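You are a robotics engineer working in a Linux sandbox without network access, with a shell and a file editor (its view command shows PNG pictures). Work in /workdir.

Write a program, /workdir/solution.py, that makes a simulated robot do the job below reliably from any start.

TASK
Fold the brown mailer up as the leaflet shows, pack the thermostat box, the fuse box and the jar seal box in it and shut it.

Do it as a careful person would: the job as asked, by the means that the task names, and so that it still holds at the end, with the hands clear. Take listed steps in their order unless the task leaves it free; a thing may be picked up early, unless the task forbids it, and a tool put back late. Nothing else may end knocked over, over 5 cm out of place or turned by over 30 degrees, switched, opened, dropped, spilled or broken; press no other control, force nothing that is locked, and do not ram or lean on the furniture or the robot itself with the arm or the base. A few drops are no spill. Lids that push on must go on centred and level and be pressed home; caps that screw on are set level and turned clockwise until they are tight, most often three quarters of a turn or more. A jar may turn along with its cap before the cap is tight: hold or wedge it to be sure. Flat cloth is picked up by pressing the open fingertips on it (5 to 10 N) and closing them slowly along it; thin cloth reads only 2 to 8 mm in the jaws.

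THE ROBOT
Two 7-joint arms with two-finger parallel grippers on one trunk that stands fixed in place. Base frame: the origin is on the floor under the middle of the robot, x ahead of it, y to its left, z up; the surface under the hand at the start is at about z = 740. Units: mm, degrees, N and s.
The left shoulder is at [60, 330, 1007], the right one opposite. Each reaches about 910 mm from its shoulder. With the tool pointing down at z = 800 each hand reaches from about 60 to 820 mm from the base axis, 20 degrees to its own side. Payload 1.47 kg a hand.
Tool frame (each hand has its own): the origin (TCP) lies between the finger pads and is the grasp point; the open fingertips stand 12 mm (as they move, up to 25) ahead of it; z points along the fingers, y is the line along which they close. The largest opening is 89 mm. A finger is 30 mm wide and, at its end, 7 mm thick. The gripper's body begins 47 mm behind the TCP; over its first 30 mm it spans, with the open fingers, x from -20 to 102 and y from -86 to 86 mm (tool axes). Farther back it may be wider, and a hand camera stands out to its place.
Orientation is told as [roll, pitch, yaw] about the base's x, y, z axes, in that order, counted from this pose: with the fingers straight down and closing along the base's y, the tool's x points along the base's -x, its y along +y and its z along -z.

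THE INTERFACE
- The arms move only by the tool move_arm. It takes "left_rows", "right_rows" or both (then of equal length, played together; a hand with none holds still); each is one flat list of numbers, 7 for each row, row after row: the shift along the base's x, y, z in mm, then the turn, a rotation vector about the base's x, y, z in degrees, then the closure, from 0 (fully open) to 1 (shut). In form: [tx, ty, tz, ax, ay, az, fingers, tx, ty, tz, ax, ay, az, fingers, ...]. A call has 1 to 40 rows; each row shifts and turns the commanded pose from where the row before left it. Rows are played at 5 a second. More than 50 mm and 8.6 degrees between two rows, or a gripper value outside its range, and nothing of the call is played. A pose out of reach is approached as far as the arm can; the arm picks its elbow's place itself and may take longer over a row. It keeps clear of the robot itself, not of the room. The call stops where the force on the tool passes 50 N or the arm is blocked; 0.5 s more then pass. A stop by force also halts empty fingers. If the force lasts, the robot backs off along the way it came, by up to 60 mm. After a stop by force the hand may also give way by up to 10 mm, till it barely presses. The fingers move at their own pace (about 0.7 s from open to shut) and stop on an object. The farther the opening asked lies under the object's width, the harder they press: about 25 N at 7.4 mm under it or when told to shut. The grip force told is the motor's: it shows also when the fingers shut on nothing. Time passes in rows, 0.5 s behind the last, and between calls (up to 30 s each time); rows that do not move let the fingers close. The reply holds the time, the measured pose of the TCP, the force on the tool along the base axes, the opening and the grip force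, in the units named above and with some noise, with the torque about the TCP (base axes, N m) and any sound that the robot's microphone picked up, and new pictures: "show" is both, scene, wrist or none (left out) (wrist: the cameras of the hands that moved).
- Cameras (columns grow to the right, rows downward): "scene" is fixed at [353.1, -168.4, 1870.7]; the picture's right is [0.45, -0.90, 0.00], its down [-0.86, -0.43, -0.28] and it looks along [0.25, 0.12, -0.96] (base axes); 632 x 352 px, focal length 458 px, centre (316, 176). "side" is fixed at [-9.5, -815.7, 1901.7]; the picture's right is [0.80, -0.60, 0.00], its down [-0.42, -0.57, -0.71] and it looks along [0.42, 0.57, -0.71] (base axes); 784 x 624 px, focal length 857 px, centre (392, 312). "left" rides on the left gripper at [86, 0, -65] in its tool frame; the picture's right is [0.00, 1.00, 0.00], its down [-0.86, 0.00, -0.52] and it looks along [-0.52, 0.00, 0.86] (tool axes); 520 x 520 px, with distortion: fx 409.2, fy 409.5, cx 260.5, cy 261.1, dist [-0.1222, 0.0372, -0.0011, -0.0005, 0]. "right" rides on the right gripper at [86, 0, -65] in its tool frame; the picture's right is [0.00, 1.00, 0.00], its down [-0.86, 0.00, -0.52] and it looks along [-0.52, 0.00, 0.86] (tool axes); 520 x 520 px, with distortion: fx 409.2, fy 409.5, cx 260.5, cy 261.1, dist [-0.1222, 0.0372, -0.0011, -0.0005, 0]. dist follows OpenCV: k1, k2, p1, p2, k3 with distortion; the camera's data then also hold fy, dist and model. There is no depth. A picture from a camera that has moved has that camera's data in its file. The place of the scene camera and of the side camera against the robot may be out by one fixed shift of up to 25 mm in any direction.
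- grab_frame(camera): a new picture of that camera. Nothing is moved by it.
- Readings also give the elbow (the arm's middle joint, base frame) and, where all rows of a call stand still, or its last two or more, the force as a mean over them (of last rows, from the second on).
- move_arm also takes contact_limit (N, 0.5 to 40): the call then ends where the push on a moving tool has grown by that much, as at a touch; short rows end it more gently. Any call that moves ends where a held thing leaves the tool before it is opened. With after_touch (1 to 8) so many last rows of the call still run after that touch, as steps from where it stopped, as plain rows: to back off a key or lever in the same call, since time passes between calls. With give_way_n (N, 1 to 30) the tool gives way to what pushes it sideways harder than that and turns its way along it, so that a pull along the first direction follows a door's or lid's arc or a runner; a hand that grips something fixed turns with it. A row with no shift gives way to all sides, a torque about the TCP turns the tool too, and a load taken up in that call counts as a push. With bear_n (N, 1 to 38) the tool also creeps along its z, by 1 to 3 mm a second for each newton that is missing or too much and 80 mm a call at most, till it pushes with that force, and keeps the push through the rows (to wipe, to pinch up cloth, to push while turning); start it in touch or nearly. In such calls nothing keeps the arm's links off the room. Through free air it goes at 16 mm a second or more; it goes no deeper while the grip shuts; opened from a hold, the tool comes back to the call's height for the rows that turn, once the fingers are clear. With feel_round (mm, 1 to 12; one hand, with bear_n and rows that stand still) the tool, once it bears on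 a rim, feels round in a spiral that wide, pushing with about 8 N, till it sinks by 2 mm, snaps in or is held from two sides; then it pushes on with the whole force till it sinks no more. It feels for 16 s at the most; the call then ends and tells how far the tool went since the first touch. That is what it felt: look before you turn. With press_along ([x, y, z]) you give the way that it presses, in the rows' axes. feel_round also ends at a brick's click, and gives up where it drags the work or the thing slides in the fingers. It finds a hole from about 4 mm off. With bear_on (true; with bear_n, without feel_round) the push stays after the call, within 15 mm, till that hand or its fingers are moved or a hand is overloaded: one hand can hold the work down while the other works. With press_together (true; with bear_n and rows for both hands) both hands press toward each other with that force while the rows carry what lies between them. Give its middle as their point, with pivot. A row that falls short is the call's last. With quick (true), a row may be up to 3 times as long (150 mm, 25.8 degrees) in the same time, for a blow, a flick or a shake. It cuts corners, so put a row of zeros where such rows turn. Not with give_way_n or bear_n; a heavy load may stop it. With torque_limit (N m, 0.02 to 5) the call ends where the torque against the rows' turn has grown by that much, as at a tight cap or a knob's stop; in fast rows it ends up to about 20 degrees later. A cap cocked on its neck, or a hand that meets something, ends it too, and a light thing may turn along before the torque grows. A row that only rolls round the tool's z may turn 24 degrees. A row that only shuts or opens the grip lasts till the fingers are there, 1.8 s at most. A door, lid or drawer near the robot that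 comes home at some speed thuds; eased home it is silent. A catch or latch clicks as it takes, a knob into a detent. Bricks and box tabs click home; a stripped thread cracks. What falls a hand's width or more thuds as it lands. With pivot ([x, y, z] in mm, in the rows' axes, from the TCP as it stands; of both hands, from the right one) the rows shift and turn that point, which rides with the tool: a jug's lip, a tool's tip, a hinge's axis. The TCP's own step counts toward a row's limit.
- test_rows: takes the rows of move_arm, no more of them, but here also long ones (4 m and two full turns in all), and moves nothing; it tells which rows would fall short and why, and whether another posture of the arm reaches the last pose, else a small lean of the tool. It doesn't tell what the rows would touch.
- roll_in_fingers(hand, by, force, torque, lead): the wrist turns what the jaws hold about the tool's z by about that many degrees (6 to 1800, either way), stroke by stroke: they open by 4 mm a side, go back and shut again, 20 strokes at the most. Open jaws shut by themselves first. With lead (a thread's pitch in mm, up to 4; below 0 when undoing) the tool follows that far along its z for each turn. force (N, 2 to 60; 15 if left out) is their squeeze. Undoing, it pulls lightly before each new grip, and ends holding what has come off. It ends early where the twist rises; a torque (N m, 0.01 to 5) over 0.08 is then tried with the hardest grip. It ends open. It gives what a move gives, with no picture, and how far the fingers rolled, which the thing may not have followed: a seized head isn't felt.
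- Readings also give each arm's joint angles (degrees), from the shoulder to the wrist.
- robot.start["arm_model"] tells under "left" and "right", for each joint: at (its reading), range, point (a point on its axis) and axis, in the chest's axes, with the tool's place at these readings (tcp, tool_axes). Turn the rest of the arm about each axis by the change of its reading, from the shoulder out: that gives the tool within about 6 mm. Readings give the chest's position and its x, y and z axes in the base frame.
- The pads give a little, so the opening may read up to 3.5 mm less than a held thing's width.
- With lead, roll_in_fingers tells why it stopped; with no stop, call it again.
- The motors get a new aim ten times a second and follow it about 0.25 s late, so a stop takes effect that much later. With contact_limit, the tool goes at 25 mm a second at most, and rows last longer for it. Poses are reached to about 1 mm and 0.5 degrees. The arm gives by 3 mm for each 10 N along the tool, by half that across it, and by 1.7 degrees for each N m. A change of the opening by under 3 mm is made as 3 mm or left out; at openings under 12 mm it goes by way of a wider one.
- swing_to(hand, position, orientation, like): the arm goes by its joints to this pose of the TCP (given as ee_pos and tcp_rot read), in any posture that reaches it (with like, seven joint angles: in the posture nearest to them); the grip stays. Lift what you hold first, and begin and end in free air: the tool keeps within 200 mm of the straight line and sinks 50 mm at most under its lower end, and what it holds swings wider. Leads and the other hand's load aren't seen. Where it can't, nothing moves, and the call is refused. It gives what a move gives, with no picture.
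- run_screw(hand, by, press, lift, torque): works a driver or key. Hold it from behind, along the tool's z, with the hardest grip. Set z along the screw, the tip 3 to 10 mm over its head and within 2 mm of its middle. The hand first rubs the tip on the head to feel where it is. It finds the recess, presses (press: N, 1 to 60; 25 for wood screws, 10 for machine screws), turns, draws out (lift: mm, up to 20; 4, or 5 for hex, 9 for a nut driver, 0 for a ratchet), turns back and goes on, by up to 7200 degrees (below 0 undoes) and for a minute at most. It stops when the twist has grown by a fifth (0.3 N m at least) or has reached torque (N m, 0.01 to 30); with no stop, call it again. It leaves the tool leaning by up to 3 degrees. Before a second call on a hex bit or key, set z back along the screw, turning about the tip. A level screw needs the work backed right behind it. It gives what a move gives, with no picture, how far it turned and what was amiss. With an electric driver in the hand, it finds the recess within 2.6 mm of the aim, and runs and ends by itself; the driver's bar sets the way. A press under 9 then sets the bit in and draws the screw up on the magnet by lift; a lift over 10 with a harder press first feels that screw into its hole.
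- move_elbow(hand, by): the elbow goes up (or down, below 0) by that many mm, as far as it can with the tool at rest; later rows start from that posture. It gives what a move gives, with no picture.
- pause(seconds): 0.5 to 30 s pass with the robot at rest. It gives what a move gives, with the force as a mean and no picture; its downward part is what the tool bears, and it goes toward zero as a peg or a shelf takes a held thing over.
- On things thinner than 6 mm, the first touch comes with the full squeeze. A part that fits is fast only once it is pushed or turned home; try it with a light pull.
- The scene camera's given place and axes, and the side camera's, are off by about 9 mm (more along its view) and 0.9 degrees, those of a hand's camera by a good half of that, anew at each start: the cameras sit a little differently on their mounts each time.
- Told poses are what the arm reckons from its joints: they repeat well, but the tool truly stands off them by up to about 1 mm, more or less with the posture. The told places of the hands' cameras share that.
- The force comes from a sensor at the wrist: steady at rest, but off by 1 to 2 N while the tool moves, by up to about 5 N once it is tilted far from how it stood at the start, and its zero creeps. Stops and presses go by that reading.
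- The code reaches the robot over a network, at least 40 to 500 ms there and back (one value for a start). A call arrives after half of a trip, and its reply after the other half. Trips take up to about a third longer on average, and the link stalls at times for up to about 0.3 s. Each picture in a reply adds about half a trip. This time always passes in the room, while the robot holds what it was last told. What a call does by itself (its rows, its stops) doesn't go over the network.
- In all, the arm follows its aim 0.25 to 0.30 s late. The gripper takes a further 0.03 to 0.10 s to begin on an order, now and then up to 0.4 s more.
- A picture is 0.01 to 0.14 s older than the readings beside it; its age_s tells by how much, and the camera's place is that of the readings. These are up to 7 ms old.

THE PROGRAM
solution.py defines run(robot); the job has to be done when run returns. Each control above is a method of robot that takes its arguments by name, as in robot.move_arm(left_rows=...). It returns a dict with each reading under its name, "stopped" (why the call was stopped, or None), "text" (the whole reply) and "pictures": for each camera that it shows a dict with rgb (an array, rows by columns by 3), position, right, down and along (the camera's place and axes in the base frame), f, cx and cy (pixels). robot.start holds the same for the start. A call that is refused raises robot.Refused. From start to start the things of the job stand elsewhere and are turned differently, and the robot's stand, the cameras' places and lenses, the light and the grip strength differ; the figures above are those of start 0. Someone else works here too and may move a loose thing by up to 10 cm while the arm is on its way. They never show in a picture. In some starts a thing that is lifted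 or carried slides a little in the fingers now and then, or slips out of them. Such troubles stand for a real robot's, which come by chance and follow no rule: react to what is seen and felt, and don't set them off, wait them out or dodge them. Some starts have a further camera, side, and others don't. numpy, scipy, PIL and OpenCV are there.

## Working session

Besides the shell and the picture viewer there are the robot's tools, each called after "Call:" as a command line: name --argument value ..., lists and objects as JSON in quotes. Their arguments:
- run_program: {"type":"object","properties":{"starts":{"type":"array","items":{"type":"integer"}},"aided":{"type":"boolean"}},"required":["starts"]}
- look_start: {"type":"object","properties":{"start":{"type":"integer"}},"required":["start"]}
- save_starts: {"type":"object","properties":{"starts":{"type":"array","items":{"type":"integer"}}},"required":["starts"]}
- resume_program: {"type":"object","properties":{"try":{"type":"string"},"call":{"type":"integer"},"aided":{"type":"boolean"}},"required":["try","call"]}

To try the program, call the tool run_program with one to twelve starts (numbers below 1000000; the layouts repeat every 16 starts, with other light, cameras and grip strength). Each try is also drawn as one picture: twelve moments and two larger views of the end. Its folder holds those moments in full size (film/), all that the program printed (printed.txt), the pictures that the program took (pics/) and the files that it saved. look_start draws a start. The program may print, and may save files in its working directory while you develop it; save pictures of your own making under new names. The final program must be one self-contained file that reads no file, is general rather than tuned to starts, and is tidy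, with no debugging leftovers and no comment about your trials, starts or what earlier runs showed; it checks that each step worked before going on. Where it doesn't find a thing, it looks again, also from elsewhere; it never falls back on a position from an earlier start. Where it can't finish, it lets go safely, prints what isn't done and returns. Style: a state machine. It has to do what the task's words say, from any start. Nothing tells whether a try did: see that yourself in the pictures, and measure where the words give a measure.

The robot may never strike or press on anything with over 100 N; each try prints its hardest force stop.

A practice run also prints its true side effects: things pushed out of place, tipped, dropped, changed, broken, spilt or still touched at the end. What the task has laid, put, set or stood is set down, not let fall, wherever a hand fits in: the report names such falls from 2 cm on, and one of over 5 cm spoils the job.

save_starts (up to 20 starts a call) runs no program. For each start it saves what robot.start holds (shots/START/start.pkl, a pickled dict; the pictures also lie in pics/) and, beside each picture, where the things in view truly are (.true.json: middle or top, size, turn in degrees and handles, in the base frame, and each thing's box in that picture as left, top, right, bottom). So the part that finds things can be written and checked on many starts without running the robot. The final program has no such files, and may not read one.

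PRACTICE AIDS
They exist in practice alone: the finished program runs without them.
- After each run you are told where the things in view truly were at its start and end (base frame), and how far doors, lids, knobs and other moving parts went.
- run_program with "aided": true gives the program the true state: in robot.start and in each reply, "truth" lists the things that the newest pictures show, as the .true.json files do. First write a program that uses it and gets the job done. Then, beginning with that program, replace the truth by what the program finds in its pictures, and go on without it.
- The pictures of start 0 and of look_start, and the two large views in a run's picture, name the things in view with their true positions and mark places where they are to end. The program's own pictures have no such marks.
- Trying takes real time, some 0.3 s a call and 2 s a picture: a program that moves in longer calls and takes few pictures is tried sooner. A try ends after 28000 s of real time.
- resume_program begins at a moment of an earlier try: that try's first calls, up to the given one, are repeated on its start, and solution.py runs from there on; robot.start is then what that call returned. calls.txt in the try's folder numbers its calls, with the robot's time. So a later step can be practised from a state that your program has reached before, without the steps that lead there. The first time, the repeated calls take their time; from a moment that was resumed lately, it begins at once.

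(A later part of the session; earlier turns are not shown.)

```bash
cd /workdir && cat src/a_geometry.py
```

```text
"""Fold a FEFCO 0427 mailer, pack three small boxes into it and shut it.

Places are given in the mailer's frame unless told otherwise: u runs from the front wall to the
back wall, v to the left and w up from the table, with the origin under the middle of the bottom.
Units are mm, degrees and N.
"""
from collections import namedtuple

import cv2
import numpy as np
from scipy import ndimage, optimize
from scipy.spatial.transform import Rotation


class StepFailed(Exception):
    """A step of the job did not work."""


# ---------------------------------------------------------------------------------- geometry

U, V, W = np.eye(3)
FINGERS_DOWN = np.diag([-1.0, 1.0, -1.0])
LEFT, RIGHT = 1, -1


def vec(*parts):
    return np.array(parts, float)


def unit(a):
    return np.asarray(a, float) / np.linalg.norm(a)


def cos_sin(angle):
    return np.cos(np.radians(angle)), np.sin(np.radians(angle))


def wrap(angle, period=360.0):
    return (angle + period / 2) % period - period / 2


def azimuth(a):
    return np.degrees(np.arctan2(a[1], a[0]))


def turn(axis, angle):
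    return Rotation.from_rotvec(unit(axis) * np.radians(angle)).as_matrix()


def upright(yaw, toward=0.0, lean=0.0):
    """Tool axes for fingers that point down, the gripper's body leaning toward an azimuth."""
    c, s = cos_sin(toward)
    return turn((-s, c, 0), lean) @ turn(W, yaw) @ FINGERS_DOWN


class Frame:
    """An upright frame that stands on the table."""

    def __init__(self, x, y, z, heading):
        self.origin = vec(x, y, z)
        self.heading = wrap(heading)
        self.axes = turn(W, heading)

    def to_base(self, points):
        return np.asarray(points, float) @ self.axes.T + self.origin

    def from_base(self, points):
        return (np.asarray(points, float) - self.origin) @ self.axes


# ---------------------------------------------------------------------------------- the blank

CARD = 2.8
Panel = namedtuple('Panel', 'parent hinge outward outline')


def rectangle(u0, u1, v0, v1):
    return [(u0, v0), (u1, v0), (u1, v1), (u0, v1)]


def blank_panels():
    """The panels of the flat blank. Each folds upward about a line across its outward way."""
    ear = [(52, 90), (52, 133), (55, 136), (88, 136), (103, 111), (103.5, 90)]
    wing = [(108.5, 83), (110, 92), (116, 103), (124, 112), (134, 121), (145, 128), (154, 132.5),
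            (174, 132.5), (178, 131), (192.5, 92), (194.5, 83)]
    inner = [(-46, 158), (-43.5, 215), (-9, 215), (-9, 217), (9, 217), (9, 215), (43.5, 215),
             (46, 158)]
    tuck = [(202.5, -78.3), (237, -78.3), (250, -73), (255, -60), (255, 60), (250, 73),
            (237, 78.3), (202.5, 78.3)]
    panels = {
        'bottom': Panel(None, None, None, rectangle(-49, 49, -93, 93)),
        'front': Panel('bottom', (-49, 0), -U, rectangle(-107.7, -49, -90, 90)),
        'back': Panel('bottom', (49, 0), U, rectangle(49, 107.5, -90, 90)),
        'lid': Panel('back', (107.5, 0), U, rectangle(107.5, 202.5, -83, 83)),
        'tuck': Panel('lid', (202.5, 0), U, tuck),
    }
    for s in (LEFT, RIGHT):
        def side_panel(parent, hinge, outline, way=1):
            return Panel(parent, (0, s * hinge), s * V, [(way * u, s * v) for u, v in outline])
        panels['front ear', s] = side_panel('front', 90, ear, -1)
        panels['back ear', s] = side_panel('back', 90, ear)
        panels['outer', s] = side_panel('bottom', 93, rectangle(-51, 51, 93, 151.3))
        panels['top', s] = side_panel(('outer', s), 151.3, rectangle(-46, 46, 151.3, 158))
        panels['inner', s] = side_panel(('top', s), 158, inner)
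        panels['wing', s] = side_panel('lid', 81, wing)
    return panels


PANELS = blank_panels()


def panel_pose(name, folds):
    """The turn and the shift that take a panel from the flat blank to its folded place."""
    panel = PANELS[name]
    if panel.parent is None:
        return np.eye(3), np.zeros(3)
    axes, shift = panel_pose(panel.parent, folds)
    hinge = vec(*panel.hinge, CARD / 2)
    fold = turn(np.cross(panel.outward, W), folds.get(name, 0.0))
    return axes @ fold, shift + axes @ (hinge - fold @ hinge)


def panel_point(name, folds, u, v, above=0.0):
    """Where a point of the flat blank lies once it is folded; above is from the card's middle."""
    axes, shift = panel_pose(name, folds)
    return axes @ vec(u, v, CARD / 2 + above) + shift
## layout
table edge parallel to y: x approx per start 0:450 1:500 2:490 3:535 4:450 5:495 6:440 7:455 8:505 9:455 10:455 11:450 12:425 13:515 14:435 15:485. leaflet foot ~410 behind edge. Board ~285x125, 10 thick.
Moving the mailer >5 cm is not flagged. j7 limit is where the camera points to own shoulder: L yaw in [-13,337], R yaw in [-312,38].
## PLAN (L=left hand, R=right hand)
0 calibrate cams on flat blank; drag so the front wall overhangs ~40.
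1 back wall: R pins base (open, lean fwd 35); L friction-lifts left wing with pad of lower finger, leans, slides in, pinches wing (yaw 180), drives lid hinge on its arc to 120 (lid -15), R off, on to ~155 (strut on table, no holder needed), back, release -> rest ~85.
2 front wall: R pins base u~+25; L pad under overhang (yaw 270, lean 35), pushes to ~155.
3 ears only need ~115 fold (rest ~60): outer wall pushes them in. back ear: tool leaning out 45-50, camera up.
4 side wall: pass 1 friction lift + pinch/pre-crease; pass 2 V-block with open jaws (B on outer wall, A on inner), rotate to vertical, descend + squeeze -> click. Left by L (R pins base), then L pinches finished wall, R does right side.
5 pack (R fetches; keep |v|<70, u>-40). 6 wings: other hand pinches tuck+lid; sweep wing, slide jaws over, squeeze (rest>=80). 7 close: tuck must be >=106 deg at entry (lid 32 deg up).
finger tip z in tool frame: -30+sqrt(55^2-(gap/2-8.6)^2).
## context 2
dev/model.py = offline panels/gripper clearance (clear, hands, draw). ori(yaw,toward,lean): body leans TOWARD azimuth. Working pose idea: x_c in 545..580, y_c=max(200,board+252), heading 0; one primitive lift_edge (touch table or depth -6) for wing/front/sides.
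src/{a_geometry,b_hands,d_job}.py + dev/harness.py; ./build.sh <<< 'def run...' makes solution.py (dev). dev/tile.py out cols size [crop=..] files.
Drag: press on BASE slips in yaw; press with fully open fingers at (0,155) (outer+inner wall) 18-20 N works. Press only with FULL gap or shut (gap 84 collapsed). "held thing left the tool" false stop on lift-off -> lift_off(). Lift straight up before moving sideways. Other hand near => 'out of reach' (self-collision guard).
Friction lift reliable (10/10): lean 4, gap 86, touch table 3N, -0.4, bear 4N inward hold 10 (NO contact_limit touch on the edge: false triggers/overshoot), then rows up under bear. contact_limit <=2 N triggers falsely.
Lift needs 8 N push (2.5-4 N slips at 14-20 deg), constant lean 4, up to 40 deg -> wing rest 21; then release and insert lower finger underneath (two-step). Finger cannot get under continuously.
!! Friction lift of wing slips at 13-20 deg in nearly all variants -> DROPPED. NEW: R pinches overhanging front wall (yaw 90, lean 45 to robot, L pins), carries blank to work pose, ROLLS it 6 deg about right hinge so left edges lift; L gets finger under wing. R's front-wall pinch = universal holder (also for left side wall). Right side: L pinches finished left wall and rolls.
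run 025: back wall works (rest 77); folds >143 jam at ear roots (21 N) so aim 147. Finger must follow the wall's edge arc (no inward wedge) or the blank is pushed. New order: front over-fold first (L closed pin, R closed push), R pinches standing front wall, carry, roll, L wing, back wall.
```

```bash
cd /workdir && cat src/b_hands.py && cat src/d_job.py && cat dev/harness.py && cat build.sh
```

```text
# ---------------------------------------------------------------------------------- the hands

FULL_GAP = 88.7
FINGER_END = 6.5
Pose = namedtuple('Pose', 'tip axes gap')
Pose.__doc__ = """The middle between the fingertips, the tool's axes and the opening."""


def tip_ahead(gap):
    """How far the fingertips stand ahead of the TCP at an opening."""
    return np.sqrt(55.0 ** 2 - (gap / 2 - 8.6) ** 2) - 30.0


def pad_on(point, axes, gap, push, depth=0.0):
    """The pose with the pad that faces along push on the point, that deep behind its tip."""
    facing = axes[:, 1] * np.sign(axes[:, 1] @ push)
    return Pose(point + facing * gap / 2 + axes[:, 2] * depth, axes, gap)


def back_on(point, axes, push, depth=0.0):
    """The pose of the shut fingers with the back of one on the point, that deep behind its tip."""
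    facing = axes[:, 1] * np.sign(axes[:, 1] @ push)
    return Pose(point - facing * FINGER_END + axes[:, 2] * depth, axes, 0.0)


def pad_tip(pose, push):
    """The tip of the pad that faces along push."""
    return pose.tip - pose.axes[:, 1] * np.sign(pose.axes[:, 1] @ push) * pose.gap / 2


def shifted(pose, by):
    return pose._replace(tip=pose.tip + by)


def turned(pose, axis, angle, about=(0.0, 0.0, 0.0)):
    spin = turn(axis, angle)
    return Pose(spin @ (pose.tip - about) + about, spin @ pose.axes, pose.gap)


def drawn_back(pose, by):
    return shifted(pose, -by * pose.axes[:, 2])


class Rig:
    """The robot, its latest reply and the frame in which poses are told."""

    def __init__(self, robot):
        self.robot = robot
        self.reply = robot.start
        self.frame = Frame(0, 0, 740, 0)
        self.left = Hand(self, 'left', vec(60, 330, 1007))
        self.right = Hand(self, 'right', vec(60, -330, 1007))
        self.sounds = []

    def play(self, rows, **options):
        """Play rows for one hand or both. Returns why they ended early, or None."""
        count = len(next(iter(rows.values())))
        for first in range(0, count, 40):
            flat = {hand.name + '_rows': [float(x) for row in its[first:first + 40] for x in row]
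                    for hand, its in rows.items()}
            self.reply = self.robot.move_arm(**flat, **options)
            text = self.reply['text']
            self.sounds += [line for line in text.split('\n') if line.startswith('heard')]
            ended = self.reply['stopped'] or ('out of reach' if 'out of reach' in text else None)
            if ended:
                for hand in rows:
                    hand.take_measured_pose()
                return ended
        return None


class Hand:
    """One arm. It keeps the commanded pose, from which the rows of the next move start."""

    def __init__(self, rig, name, shoulder):
        self.rig, self.name, self.shoulder = rig, name, shoulder
        self.take_measured_pose()
        self.gap = self.opening if self.opening > 4 else 0.0
        self.zero = np.zeros(3)

    def reading(self, what):
        return np.array(self.rig.reply[f'{self.name}_{what}'], float)

    def measured_axes(self):
        return Rotation.from_euler('xyz', self.reading('tcp_rot'), True).as_matrix() @ FINGERS_DOWN

    def take_measured_pose(self):
        self.tcp, self.axes = self.reading('ee_pos'), self.measured_axes()

    def in_frame(self, tcp, axes):
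        frame = self.rig.frame
        tip = frame.from_base(tcp + tip_ahead(self.gap) * axes[:, 2])
        return Pose(tip, frame.axes.T @ axes, self.gap)

    @property
    def pose(self):
        return self.in_frame(self.tcp, self.axes)

    @property
    def measured(self):
        return self.in_frame(self.reading('ee_pos'), self.measured_axes())

    @property
    def opening(self):
        return float(min(self.reading('finger_gap'), FULL_GAP))

    @property
    def force(self):
        """The force on the tool, counted from the last call of tare."""
        return (self.reading('wrist_force') - self.zero) @ self.rig.frame.axes

    def tare(self):
        self.wait(0.4)
        self.zero = self.reading('wrist_force')

    def rows(self, poses, step, hold=0, counts=None):
        """Rows that lead through the poses, and how many of them each pose took."""
        frame, rows, taken = self.rig.frame, [], []
        for i, pose in enumerate(poses):
            axes = frame.axes @ pose.axes
            tcp = frame.to_base(pose.tip) - tip_ahead(pose.gap) * axes[:, 2]
            shift = tcp - self.tcp
            spin = Rotation.from_matrix(axes @ self.axes.T).as_rotvec(degrees=True)
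            n = int(np.ceil(max(np.linalg.norm(shift) / step, np.linalg.norm(spin) / 8.0,
                                abs(pose.gap - self.gap) / 22.0, counts[i] if counts else 1) - 1e-6))
            for gap in np.linspace(self.gap, pose.gap, n + 1)[1:]:
                rows.append([*shift / n, *spin / n, np.clip(1 - gap / FULL_GAP, 0, 1)])
            taken.append(n)
            self.tcp, self.axes, self.gap = tcp, axes, pose.gap
        rows += [[0] * 6 + [np.clip(1 - self.gap / FULL_GAP, 0, 1)]] * hold
        return rows, taken

    def try_move(self, *poses, step=45.0, hold=0, **options):
        """Go through the poses. Returns why the move ended early, or None."""
        return self.rig.play({self: self.rows(poses, step, hold)[0]}, **options)

    def move(self, *poses, **options):
        ended = self.try_move(*poses, **options)
        if ended:
            raise StepFailed(f'the {self.name} hand stopped: {ended}')

    def shift(self, by, **options):
        self.move(shifted(self.pose, by), **options)

    def lift_off(self, by):
        """Leave a pressed place. Fingers that spring back as they do so can stop the first try."""
        goal = shifted(self.pose, by)
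        if self.try_move(goal, hold=1):
            self.move(goal, hold=1)
        self.take_measured_pose()

    def wait(self, seconds, **options):
        self.move(hold=int(np.ceil(seconds * 5)), **options)

    def set_gap(self, gap):
        self.move(self.pose._replace(gap=gap), hold=2)

    def touch(self, way, force=3.0, step=1.5):
        """Feel along a way. Returns whether something was met."""
        ended = self.try_move(shifted(self.pose, way), step=step, contact_limit=force)
        if ended == 'out of reach':
            raise StepFailed(f'the {self.name} hand cannot reach')
        return ended is not None

    def bear(self, way, force, *poses, **options):
        """Press along a way with a force, while going through the poses if there are any."""
        way = self.rig.frame.axes @ unit(way)
        self.move(*poses, bear_n=force, press_along=[float(x) for x in way], **options)
        give = force * (0.15 + 0.15 * (way @ self.axes[:, 2]) ** 2)
        self.tcp = self.tcp + way * (way @ (self.reading('ee_pos') - self.tcp) + give)

    def lean_and_roll(self, pose):
        """A pose's lean as a rotation vector, and its roll from where the wrist has its stop."""
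        frame = self.rig.frame
        back = -pose.axes[:, 2]
        across = np.cross(W, back)
        lean = across / max(np.linalg.norm(across), 1e-9) * np.arccos(np.clip(back[2], -1, 1))
        level = Rotation.from_rotvec(-lean).as_matrix() @ pose.axes
        wrist = pose.tip + 250 * back - frame.from_base(self.shoulder)
        return lean, azimuth(wrist) + (azimuth(-level[:, 0]) - azimuth(wrist)) % 360

    def way_to(self, goal, height):
        """Poses that lead to the goal over the given height, the wrist rolling the way it can."""
        start = self.pose
        a = vec(*start.tip[:2], max(height, start.tip[2]))
        b = vec(*goal.tip[:2], max(height, goal.tip[2]))
        (lean_a, roll_a), (lean_b, roll_b) = self.lean_and_roll(start), self.lean_and_roll(goal)
        roll_b += 360 * np.round((self.bearing(start) - self.bearing(goal)
                                  + wrap(self.bearing(goal) - self.bearing(start))) / 360)
        count = int(np.ceil(max(np.linalg.norm(b - a) / 38, 1,
                                (abs(roll_b - roll_a) + np.degrees(np.linalg.norm(lean_b - lean_a))) / 7.8)))
        poses = [start._replace(tip=a)]
        for k in np.linspace(0, 1, count + 1)[1:]:
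            lean = Rotation.from_rotvec(lean_a + k * (lean_b - lean_a)).as_matrix()
            poses.append(Pose(a + k * (b - a), lean @ upright(roll_a + k * (roll_b - roll_a)),
                              start.gap + k * (goal.gap - start.gap)))
        return poses + [goal]

    def bearing(self, pose):
        """The azimuth of the wrist as seen from the shoulder."""
        return azimuth(pose.tip - 250 * pose.axes[:, 2] - self.rig.frame.from_base(self.shoulder))

    def travel(self, goal, height=0.0):
        """Go to a pose in free air, and make up for what is left between it and the hand."""
        self.move(*self.way_to(goal, height), hold=2)
        self.take_measured_pose()
        if np.linalg.norm(self.pose.tip - goal.tip) > 1.0:
            print('travel error', self.pose.tip - goal.tip)
            self.move(goal, hold=1)


# ---------------------------------------------------------------------------------- the job

def along(stops, at):
    """Interpolate a table whose first column rises."""
    stops = np.array(stops, float)
    return [np.interp(at, stops[:, 0], column) for column in stops.T[1:]]


class Job:
    def __init__(self, robot):
        self.rig = Rig(robot)
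        self.left, self.right = self.rig.left, self.rig.right
        self.eyes = Eyes(self.rig)

    def note(self, tag, hand=None):
        pass

    # ------------------------------------------------------------------ shared moves

    def pin(self, hand, u, v, axes, gap, force, height=120.0):
        """Press the bottom on the table with the fingertips and keep it so."""
        hand.travel(Pose(vec(u, v, 25), axes, gap), height)
        if not hand.touch(-30 * W, 4.0, step=2.5):
            raise StepFailed('the bottom is not under the fingers')
        hand.bear(-W, force, hold=5, bear_on=True)
        self.note('pin', hand)

    def drag(self, hand, axes, at, x, y, heading, force=18.0):
        """Slide the mailer over the table with the open fingertips pressed on it."""
        frame = self.rig.frame
        hand.travel(Pose(vec(*at, 20), axes, FULL_GAP), 100.0)
        if not hand.touch(-25 * W, 3.0, step=2.5):
            raise StepFailed('the card is not under the fingers')
        hand.bear(-W, force, hold=5)
        start = hand.pose
        spin, goal = wrap(heading - frame.heading), frame.from_base(vec(x, y, frame.origin[2]))
        count = int(np.ceil(max(np.linalg.norm(goal) / 8, abs(spin) / 2.5, 1)))
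        poses = [Pose(k * goal + turn(W, k * spin) @ start.tip, turn(W, k * spin) @ start.axes, FULL_GAP)
                 for k in np.linspace(0, 1, count + 1)[1:]]
        hand.bear(-W, force, *poses, hold=2)
        self.note('dragged', hand)
        self.rig.frame = Frame(x, y, frame.origin[2], heading)
        hand.lift_off(60 * W)

    def carry(self, hand, x, y, heading):
        """Slide the mailer over the table by a wall that the hand holds."""
        frame, start = self.rig.frame, hand.pose
        spin, goal = wrap(heading - frame.heading), frame.from_base(vec(x, y, frame.origin[2]))
        count = int(np.ceil(max(np.linalg.norm(goal) / 12, abs(spin) / 3, 1)))
        hand.move(*[shifted(turned(start, W, k * spin), k * goal)
                    for k in np.linspace(0, 1, count + 1)[1:]], hold=1)
        self.rig.frame = Frame(x, y, frame.origin[2], heading)

    # ------------------------------------------------------------------ the steps

    def place_blank(self):
        x, y, heading = self.eyes.edge_place()
        self.drag(self.left, upright(180), (15, 145), x, y, heading)
        self.eyes.locate()

    def fold_front_wall(self):
        left, right = self.left, self.right
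        self.pin(left, 22, 35, upright(180, 90, 30), 0.0, 22.0, 60)
        axes = upright(90, 180, 40)

        def push(angle):
            if angle < 50:
                return back_on(panel_point('front', {'front': angle}, -107.7, -25, -CARD / 2), axes, U, 9)
            reach = np.interp(angle, [50, 90], [49.7, 46.0])
            return back_on(panel_point('front', {'front': angle}, -49 - reach, -25, -CARD / 2), axes, U)

        below = shifted(push(0), -10 * W)
        right.travel(shifted(below, vec(-25, 0, 50)), 120)
        right.move(shifted(below, -25 * U), below, step=8)
        right.tare()
        right.move(*[push(a) for a in np.arange(0, 91, 5.0)], hold=1)
        self.note('90', right)
        self.eyes.show()
        right.move(*[push(a) for a in np.arange(95, 151, 5.0)], hold=2)
        self.note('150', right)
        self.eyes.show()
        right.move(*[push(a) for a in np.arange(140, 59, -10.0)])
        right.move(shifted(right.pose, vec(-15, 0, 60)))
        self.eyes.show()
        self.hold_front_wall(right, 80)
        left.lift_off(70 * W)
        left.travel(Pose(vec(100, 200, 100), upright(180), 50.0))
        self.eyes.show()
        self.carry(right, *self.eyes.working_place())
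        self.eyes.locate()

    def hold_front_wall(self, hand, angle, final=92):
        side = LEFT if hand is self.left else RIGHT

        def grip(fold, gap):
            axes = turn(W, -side * 22) @ upright(180 + 90 * side, 180, 90)
            return Pose(panel_point('front', {'front': fold}, -79, side * 30),
                        panel_pose('front', {'front': fold})[0] @ axes, gap)

        hand.travel(drawn_back(grip(angle, 46.0), 55))
        hand.move(grip(angle, 46.0), step=12)
        hand.move(grip(angle, 0.0), step=4, hold=3)
        self.note('holds', hand)
        hand.move(*[grip(a, 0.0) for a in np.linspace(angle, final, 4)[1:]], hold=1)
        self.note('holds', hand)

    def fold_back_wall(self):
        left, right = self.left, self.right
        wing = ('wing', LEFT)

        def grip(wall, lid, flap):
            folds = {'back': wall, 'lid': lid, wing: flap}
            axes = panel_pose(wing, folds)[0] @ upright(180, 90, 90)
            return Pose(panel_point(wing, folds, 163, 108), axes, 0.0)

        pinch, level = grip(0, 0, 40), right.pose
        left.travel(pad_on(vec(163, 148, 25), pinch.axes, 50.0, -V))
        right.move(turned(level, U, 6.5, vec(0, -93, 0)), step=3, hold=1)
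        self.note('rolled', right)
        self.eyes.show()
        left.move(*[pad_on(point, pinch.axes, 50.0, -V) for point in (vec(163, 145, 9), vec(163, 114, 9))], step=6)
        right.move(level, step=3)
        under = panel_point(wing, {wing: 40}, 163, 108, -CARD / 2)
        left.move(pad_on(under, pinch.axes, 50.0, -V), pad_on(under, pinch.axes, 14.0, -V), pinch, step=4, hold=3)
        self.note('pinched', left)
        self.eyes.show()
        arc = [(0, 0, 40), (30, -4, 30), (60, -8, 18), (90, -15, 5), (115, -22, 0), (160, -30, -10)]

        def swing(first, last):
            left.move(*[grip(wall, *along(arc, wall))
                        for wall in np.linspace(first, last, int(abs(last - first) / 4) + 2)[1:]], hold=2)
            self.note(f'wall {last}', left)
            self.note('    ', right)
            self.eyes.show()

        swing(0, 50)
        swing(50, 112)
        right.move(right.pose._replace(gap=36.0), hold=1)
        right.move(drawn_back(right.pose, 45), shifted(drawn_back(right.pose, 45), vec(-90, -130, 10)))
        self.eyes.show()
        swing(112, 135)
        swing(135, 155)
        swing(155, 90)
        left.move(left.pose._replace(gap=40.0), hold=2)
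        left.move(drawn_back(left.pose, 50))
        self.eyes.locate()


# ================================================================= DEV ONLY
import sys, pickle
np.set_printoptions(precision=1, suppress=True, linewidth=200)
SHORT={'front wall':'F','back wall':'B','right front ear':'eRF','left front ear':'eLF','right back ear':'eRB','left back ear':'eLB','right outer wall':'RO','right wall top':'RT','right inner wall':'RI','left outer wall':'LO','left wall top':'LT','left inner wall':'LI','lid':'LID','right lid wing':'wR','left lid wing':'wL'}
KEY={'F':'front','B':'back','LID':'lid','eRF':('front ear',-1),'eLF':('front ear',1),'eRB':('back ear',-1),'eLB':('back ear',1),'RO':('outer',-1),'RT':('top',-1),'RI':('inner',-1),'LO':('outer',1),'LT':('top',1),'LI':('inner',1),'wR':('wing',-1),'wL':('wing',1)}
class TruthEyes:
    def __init__(s, rig):
        s.rig=rig; s.folds={}; s.T={}; s.n=0
        s.cams=('side',) if True else ('scene',)
        s.take(rig.robot.start.get('truth') or [])
    def take(s,truth):
        for t in truth:
            s.T[t['name']]=t
            if 'now' in t and t['name'].startswith('brown mailer'):
                k=SHORT.get(t['name'][13:],t['name'][13:]); s.folds[KEY.get(k,'tuck' if 'tuck' in k else k)]=t['now']
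    def show(s,cams=None):
        seen={}
        for c in cams or s.cams:
            try: r=s.rig.robot.grab_frame(camera=c)
            except s.rig.robot.Refused: s.cams=('scene',); r=s.rig.robot.grab_frame(camera='scene')
            s.take(r['truth']); seen.update({t['name']:t for t in r['truth']})
        m=s.T.get('brown mailer')
        print('   TRUTH',f"[{m['centre']} h{m['yaw']+90} t{m['tilt']}]" if m else '',' '.join(f"{SHORT.get(n[13:],n[13:])}={t['now']:.0f}" for n,t in sorted(seen.items()) if 'now' in t and abs(t['now'])>0.3))
    def locate(s,*a,**k):
        s.show(); s.set()
    def set(s):
        m=s.T['brown mailer']; s.rig.frame=Frame(m['centre'][0],m['centre'][1],740,m['yaw']+90)
    def working_place(s): return WORK
    def edge_place(s): return EDGE
def _note(self,tag,hand=None):
    r=self.rig.reply; snd=self.rig.sounds; self.rig.sounds=[]
    if hand is None: print(tag,r['time_s'],snd or ''); return
    print(f"{tag} t={r['time_s']:.0f} {hand.name[0]} tip",hand.measured.tip,'F',hand.force,'gap',r[hand.name+'_finger_gap'],snd or '')
Job.note=_note
def dev_job(robot):
    global Eyes
    Eyes=TruthEyes
    j=Job(robot)
    if 'brown mailer' not in j.eyes.T or robot.start['time_s']>0: j.eyes.show()
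    j.eyes.set(); return j
#!/bin/bash
# usage: build.sh  < run() text
cd /workdir; cat src/a_geometry.py src/b_hands.py $(ls src/c_*.py 2>/dev/null) src/d_job.py dev/harness.py - > solution.py; python3 -c "import ast;ast.parse(open('/workdir/solution.py').read())"
```

```bash
cd /workdir && cat dev/model.py && tail -8 runs/026_start0/calls.txt && cat runs/026_start0/printed.txt && ls runs/026_start0/film | head -20
```

```text
"""Offline geometry: panels, gripper boxes, clearance, drawing."""
import numpy as np, cv2
from scipy.spatial.transform import Rotation as Rot
np.set_printoptions(precision=1,suppress=True,linewidth=200)
X,Y,Z=np.eye(3); R0=np.diag([-1.,1,-1]); MID=1.4
def rv(a,d): a=np.asarray(a,float); return Rot.from_rotvec(a/np.linalg.norm(a)*np.radians(d)).as_matrix()
def cs(a): return np.cos(np.radians(a)),np.sin(np.radians(a))
def ori(yaw,toward=0,lean=0):
    c,s=cs(toward); return rv((-s,c,0),lean)@rv(Z,yaw)@R0
def tipz(gap): return -30+np.sqrt(55**2-(gap/2-8.6)**2)
def rect(u0,u1,v0,v1): return [(u0,v0),(u1,v0),(u1,v1),(u0,v1)]
P={'base':(None,None,None,rect(-49,49,-93,93)),
 'F':('base',(-49,0),(-1,0),rect(-107.7,-49,-90,90)),'B':('base',(49,0),(1,0),rect(49,107.5,-90,90)),
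 'LID':('B',(107.5,0),(1,0),rect(107.5,202.5,-83,83)),
 'TUCK':('LID',(202.5,0),(1,0),[(202.5,-78.3),(237,-78.3),(250,-73),(255,-60),(255,60),(250,73),(237,78.3),(202.5,78.3)])}
EAR=[(90,52),(133,52),(136,55),(136,88),(111,103),(90,103.5)]
WING=[(83,108.5),(92,110),(103,116),(112,124),(121,134),(128,145),(132.5,154),(132.5,174),(131,178),(92,192.5),(83,194.5)]
for n,s in(('L',1),('R',-1)):
    P['e'+n+'F']=('F',(0,90*s),(0,s),[(-u,v*s) for v,u in EAR]); P['e'+n+'B']=('B',(0,90*s),(0,s),[(u,v*s) for v,u in EAR])
    P[n+'O']=('base',(0,93*s),(0,s),rect(-51,51,93*s,151.3*s)); P[n+'T']=(n+'O',(0,151.3*s),(0,s),rect(-46,46,151.3*s,158*s))
    P[n+'I']=(n+'T',(0,158*s),(0,s),[(-46,158*s),(-43.5,215*s),(-9,215*s),(-9,217*s),(9,217*s),(9,215*s),(43.5,215*s),(46,158*s)])
    P['w'+n]=('LID',(0,81*s),(0,s),[(u,v*s) for v,u in WING])
def T(name,A):
    par,h,d,_=P[name]
    if par is None: return np.eye(3),np.zeros(3)
    R,t=T(par,A); h=np.array([*h,MID]); Q=rv(np.cross([*d,0],Z),A.get(name,0))
    return R@Q,t+R@(h-Q@h)
def pt(name,A,u,v,w=0): R,t=T(name,A); return R@np.array([u,v,MID+w])+t
def poly(name,A): R,t=T(name,A); return np.array([[*p,MID] for p in P[name][3]])@R.T+t
S={}
for n in P:
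    q=np.array(P[n][3],np.float32); lo,hi=q.min(0),q.max(0)
    g=[(u,v) for u in np.arange(lo[0],hi[0],2.5) for v in np.arange(lo[1],hi[1],2.5) if cv2.pointPolygonTest(q,(float(u),float(v)),False)>=0]
    for a,b in zip(q,np.roll(q,-1,0)): g+=[a+(b-a)*k for k in np.linspace(0,1,2+int(np.linalg.norm(b-a)/1.5))]
    S[n]=np.c_[np.array(g),np.full(len(g),MID)]
def boxes(gap):
    """name -> (lo,hi) in the tool frame"""
    z=tipz(gap); h=gap/2; B={}
    ey,ez=np.interp(gap,[0,44,89],[47,67,83]),np.interp(gap,[0,44,89],[-38,-52,-69])
    for n,s in(('+',1),('-',-1)):
        def b(x,y0,y1,z0,z1): y=sorted((y0*s,y1*s)); return np.array([-x,y[0],z0]),np.array([x,y[1],z1])
        B['tip'+n]=b(15,h,h+6.5,z-10,z); B['fin'+n]=b(15,h,h+12.5,z-40,z-10); B['knu'+n]=b(15,h,h+17,z-52,z-40)
        for k in(.33,.66,1):
            y,zz=h+10+(ey-h-10)*k,z-48+(ez-z+48)*k; B[f'lnk{n}{k}']=b(15,y-7,y+6,zz-6,zz+6)
    B['body']=(np.array([-25,-52,-90]),np.array([25,52,-48])); B['body2']=(np.array([-36,-52,-160]),np.array([36,52,-90]))
    B['wrist']=(np.array([-48,-48,-300]),np.array([48,48,-160]))
    B['aux']=(np.array([-56,-20,-121]),np.array([-32,20,-82])); B['cam']=(np.array([73,-15,-102]),np.array([111,15,-64])); B['stalk']=(np.array([35,-6,-128]),np.array([85,6,-90]))
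    return B
def tcp_of(tip,R,gap): return np.asarray(tip,float)-tipz(gap)*R[:,2]
def corners(lo,hi): return np.array([[x,y,z] for x in(lo[0],hi[0]) for y in(lo[1],hi[1]) for z in(lo[2],hi[2])],float)
def sd(q,lo,hi):
    d=np.maximum(lo-q,q-hi); return np.linalg.norm(np.maximum(d,0),axis=1)+np.minimum(d.max(1),0)
def clear(A,tip,R,gap,lim=5,edge=-1e9):
    p=tcp_of(tip,R,gap); B=boxes(gap); out=[]
    for n in P:
        Q,t=T(n,A); q=(S[n]@Q.T+t-p)@R
        d,k=min((sd(q,*B[k]).min()-MID,k) for k in B)
        if d<lim: out.append(f'{n}:{k}={d:.1f}')
    for k in B:
        c=corners(*B[k])@R.T+p; c=c[c[:,0]>edge]
        if len(c) and c[:,2].min()<min(lim,3): out.append(f'table:{k}={c[:,2].min():.1f}')
    return out
def hands(a,b):
    (pa,Ra,ga),(pb,Rb,gb)=a,b; pa,pb=tcp_of(pa,Ra,ga),tcp_of(pb,Rb,gb); best=(1e9,)
    Bb=boxes(gb)
    for k,(lo,hi) in boxes(ga).items():
        g=np.stack(np.meshgrid(*[np.linspace(lo[i],hi[i],2+int((hi[i]-lo[i])/12)) for i in range(3)]),-1).reshape(-1,3)
        q=(g@Ra.T+pa-pb)@Rb
        for k2 in Bb: best=min(best,(round(sd(q,*Bb[k2]).min(),1),k,k2))
    return best
def draw(A,tools=(),views=((0,0),(90,0),(0,90)),sc=1.3,size=420,c=(0,0,70)):
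    ims=[]
    for az,el in views:
        f=rv(Z,az)@rv(Y,el)@X; r=rv(Z,az)@-Y; up=np.cross(r,f); im=np.full((size,size,3),255,np.uint8)
        pr=lambda p:np.round(np.c_[(p-c)@r*sc+size/2,size/2-(p-c)@up*sc]).astype(np.int32)
        if el==0: cv2.line(im,tuple(pr(-r[None]*400)[0]),tuple(pr(r[None]*400)[0]),(160,160,160),1)
        for n in P: cv2.polylines(im,[pr(poly(n,A))],True,(20,90,160),1,cv2.LINE_AA)
        for (tip,R,gap),col in zip(tools,((200,0,0),(0,140,0))):
            for lo,hi in boxes(gap).values(): cv2.polylines(im,[cv2.convexHull(pr(corners(lo,hi)@R.T+tcp_of(tip,R,gap)))],True,col,1,cv2.LINE_AA)
        ims.append(im)
    return np.hstack(ims)
import pickle,sys
sys.path.insert(0,'/workdir/dev')
from kin import Kin
_st=pickle.load(open('/workdir/shots/0/start.pkl','rb')); KIN={h:Kin(_st,h) for h in('left','right')}
def reach(h,poses,c=(575,220),head=0,q=None,show=True):
    K=KIN[h]; F=rv(Z,head); o=np.array([*c,740.]); out=[]
    for i,(tip,R,gap) in enumerate(poses):
        p=o+F@tcp_of(tip,R,gap); Rb=F@R
        if q is None:
            best=None
            for j7 in(-120,0,120):
                sh=np.array([60,330 if h=='left' else -330]); a=np.degrees(np.arctan2(*(p[:2]-sh)[::-1]))
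                r=K.ik(p,Rb,[a if h=="right" else -a,15,0,100,0,85,j7],150); 
                if best is None or r[1]+r[2]+abs(r[0][4])/200+abs(r[0][2])/200<best[0]: best=(r[1]+r[2]+abs(r[0][4])/200+abs(r[0][2])/200,r[0])
            q=best[1]
        q,e,a=K.ik(p,Rb,q,100); out.append((q,e,a))
        if show: print(i,np.round(q).astype(int),f'err {e:.0f} {a:.0f}')
    return out
48 99.4 s grab_frame
49 101.9 s move_arm
50 102.2 s grab_frame
51 107.0 s move_arm
52 107.3 s grab_frame
53 109.5 s move_arm
54 110.7 s move_arm
55 111.0 s grab_frame
   TRUTH [[520.0, 192.0, 742.0] h8.0 t0] 
pin t=26 l tip [23.6 35.   3.3] F [-7.8  1.7 23.5] gap 0.0 
90 t=42 r tip [-55.7 -22.8  46.1] F [-3.9 -0.5  1.9] gap 0.0 
   TRUTH [[526.0, 192.0, 741.0] h9.0 t0] F=82
150 t=46 r tip [-14.2 -22.4  29.1] F [-4.2 -1.3  6.8] gap 0.0 
   TRUTH [[526.0, 192.0, 741.0] h9.0 t0] F=138 eLF=-6 eRF=-6
   TRUTH [[526.0, 192.0, 741.0] h9.0 t0] F=73 eLF=-1 eRF=-1
travel error [ 0.5  1.4 -0.2]
holds t=60 r tip [-51.9 -30.4  31.7] F [ 4.7  2.3 -0.1] gap 3.0 
holds t=62 r tip [-45.8 -30.4  32.4] F [ 3.9  3.2 -0.1] gap 3.0 
   TRUTH [[521.0, 191.0, 742.0] h8.0 t0] F=92 eLF=-1 eRF=-1
   TRUTH [[561.0, 207.0, 741.0] h20.0 t0] F=92 eLF=-1 eRF=-1
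rolled t=74 r tip [-47.9 -31.   39.9] F [0.1 1.  2.5] gap 2.7 
   TRUTH [[562.0, 208.0, 752.0] h20.0 t5] F=92 eLF=-1 eRB=2 eRF=-1 RO=3 RT=2
pinched t=82 l tip [162.1  98.7  18.5] F [-1.3 -4.5  0.5] gap 2.7 
   TRUTH [[560.0, 212.0, 744.0] h21.0 t3] F=94 eLF=-1 wL=40 LID=-3 eRB=1 eRF=-1 RO=1 RT=1
wall 50 t=86 l tip [125.5 106.   96. ] F [ 7.7 -3.9  3.8] gap 3.0 
     t=86 r tip [-50.7 -24.6  32.2] F [-3.7  2.   4.2] gap 3.4 
   TRUTH [[554.0, 211.0, 754.0] h23.0 t15] B=14 F=108 eLF=-1 wL=21 LID=16 eRB=1 eRF=-1 RO=1 RT=1
wall 112 t=91 l tip [ 29.8 105.8 115.3] F [ 6.6 -7.4  6.1] gap 3.0 
     t=91 r tip [-51.  -24.2  33. ] F [-4.3  2.9  5.3] gap 4.6 
   TRUTH [[553.0, 213.0, 742.0] h24.0 t0] B=96 F=93 eLF=-1 wL=-3 LO=1 LID=-4 eRB=1 eRF=-1 wR=1 RO=1
   TRUTH [[544.0, 211.0, 743.0] h24.0 t1] B=88 eLF=-1 wL=-2 LO=1 LID=3 eRF=-1
wall 135 t=99 l tip [ -9.1 104.5 102. ] F [ 0.6 -5.2 12.6] gap 3.0 
     t=99 r tip [-136.7 -174.1   83. ] F [0.1 0.1 0. ] gap 36.1 
   TRUTH [[542.0, 211.0, 742.0] h22.0 t0] B=112 F=73 eLF=-1 wL=-6 LO=1 LID=-2 eRF=-1
wall 155 t=102 l tip [-33.8 105.2  80.7] F [-1.2 -1.4 15.1] gap 3.0 
     t=102 r tip [-136.8 -174.6   83. ] F [ 0.1 -0.   0.1] gap 36.1 
   TRUTH [[547.0, 214.0, 741.0] h20.0 t0] F=73 eLB=-4 eLF=-1 wL=-8 LID=-11 eRF=-1 wR=1
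wall 90 t=107 l tip [ 61.8 107.1 114.5] F [ 1.8 -2.5  0.8] gap 2.7 
     t=107 r tip [-136.6 -174.5   82.9] F [ 0.1 -0.1  0.1] gap 36.1 
   TRUTH [[545.0, 215.0, 747.0] h22.0 t3] B=72 eLB=-1 eLF=-1 wL=3 LID=1 eRF=-1
   TRUTH [[543.0, 213.0, 741.0] h23.0 t0] eLB=-1 eLF=-1 wL=3 LID=1 eRF=-1 RT=1
00_0s.png
01_11s.png
02_17s.png
03_32s.png
04_49s.png
05_55s.png
06_66s.png
07_72s.png
08_86s.png
09_96s.png
10_102s.png
11_111s.png
```

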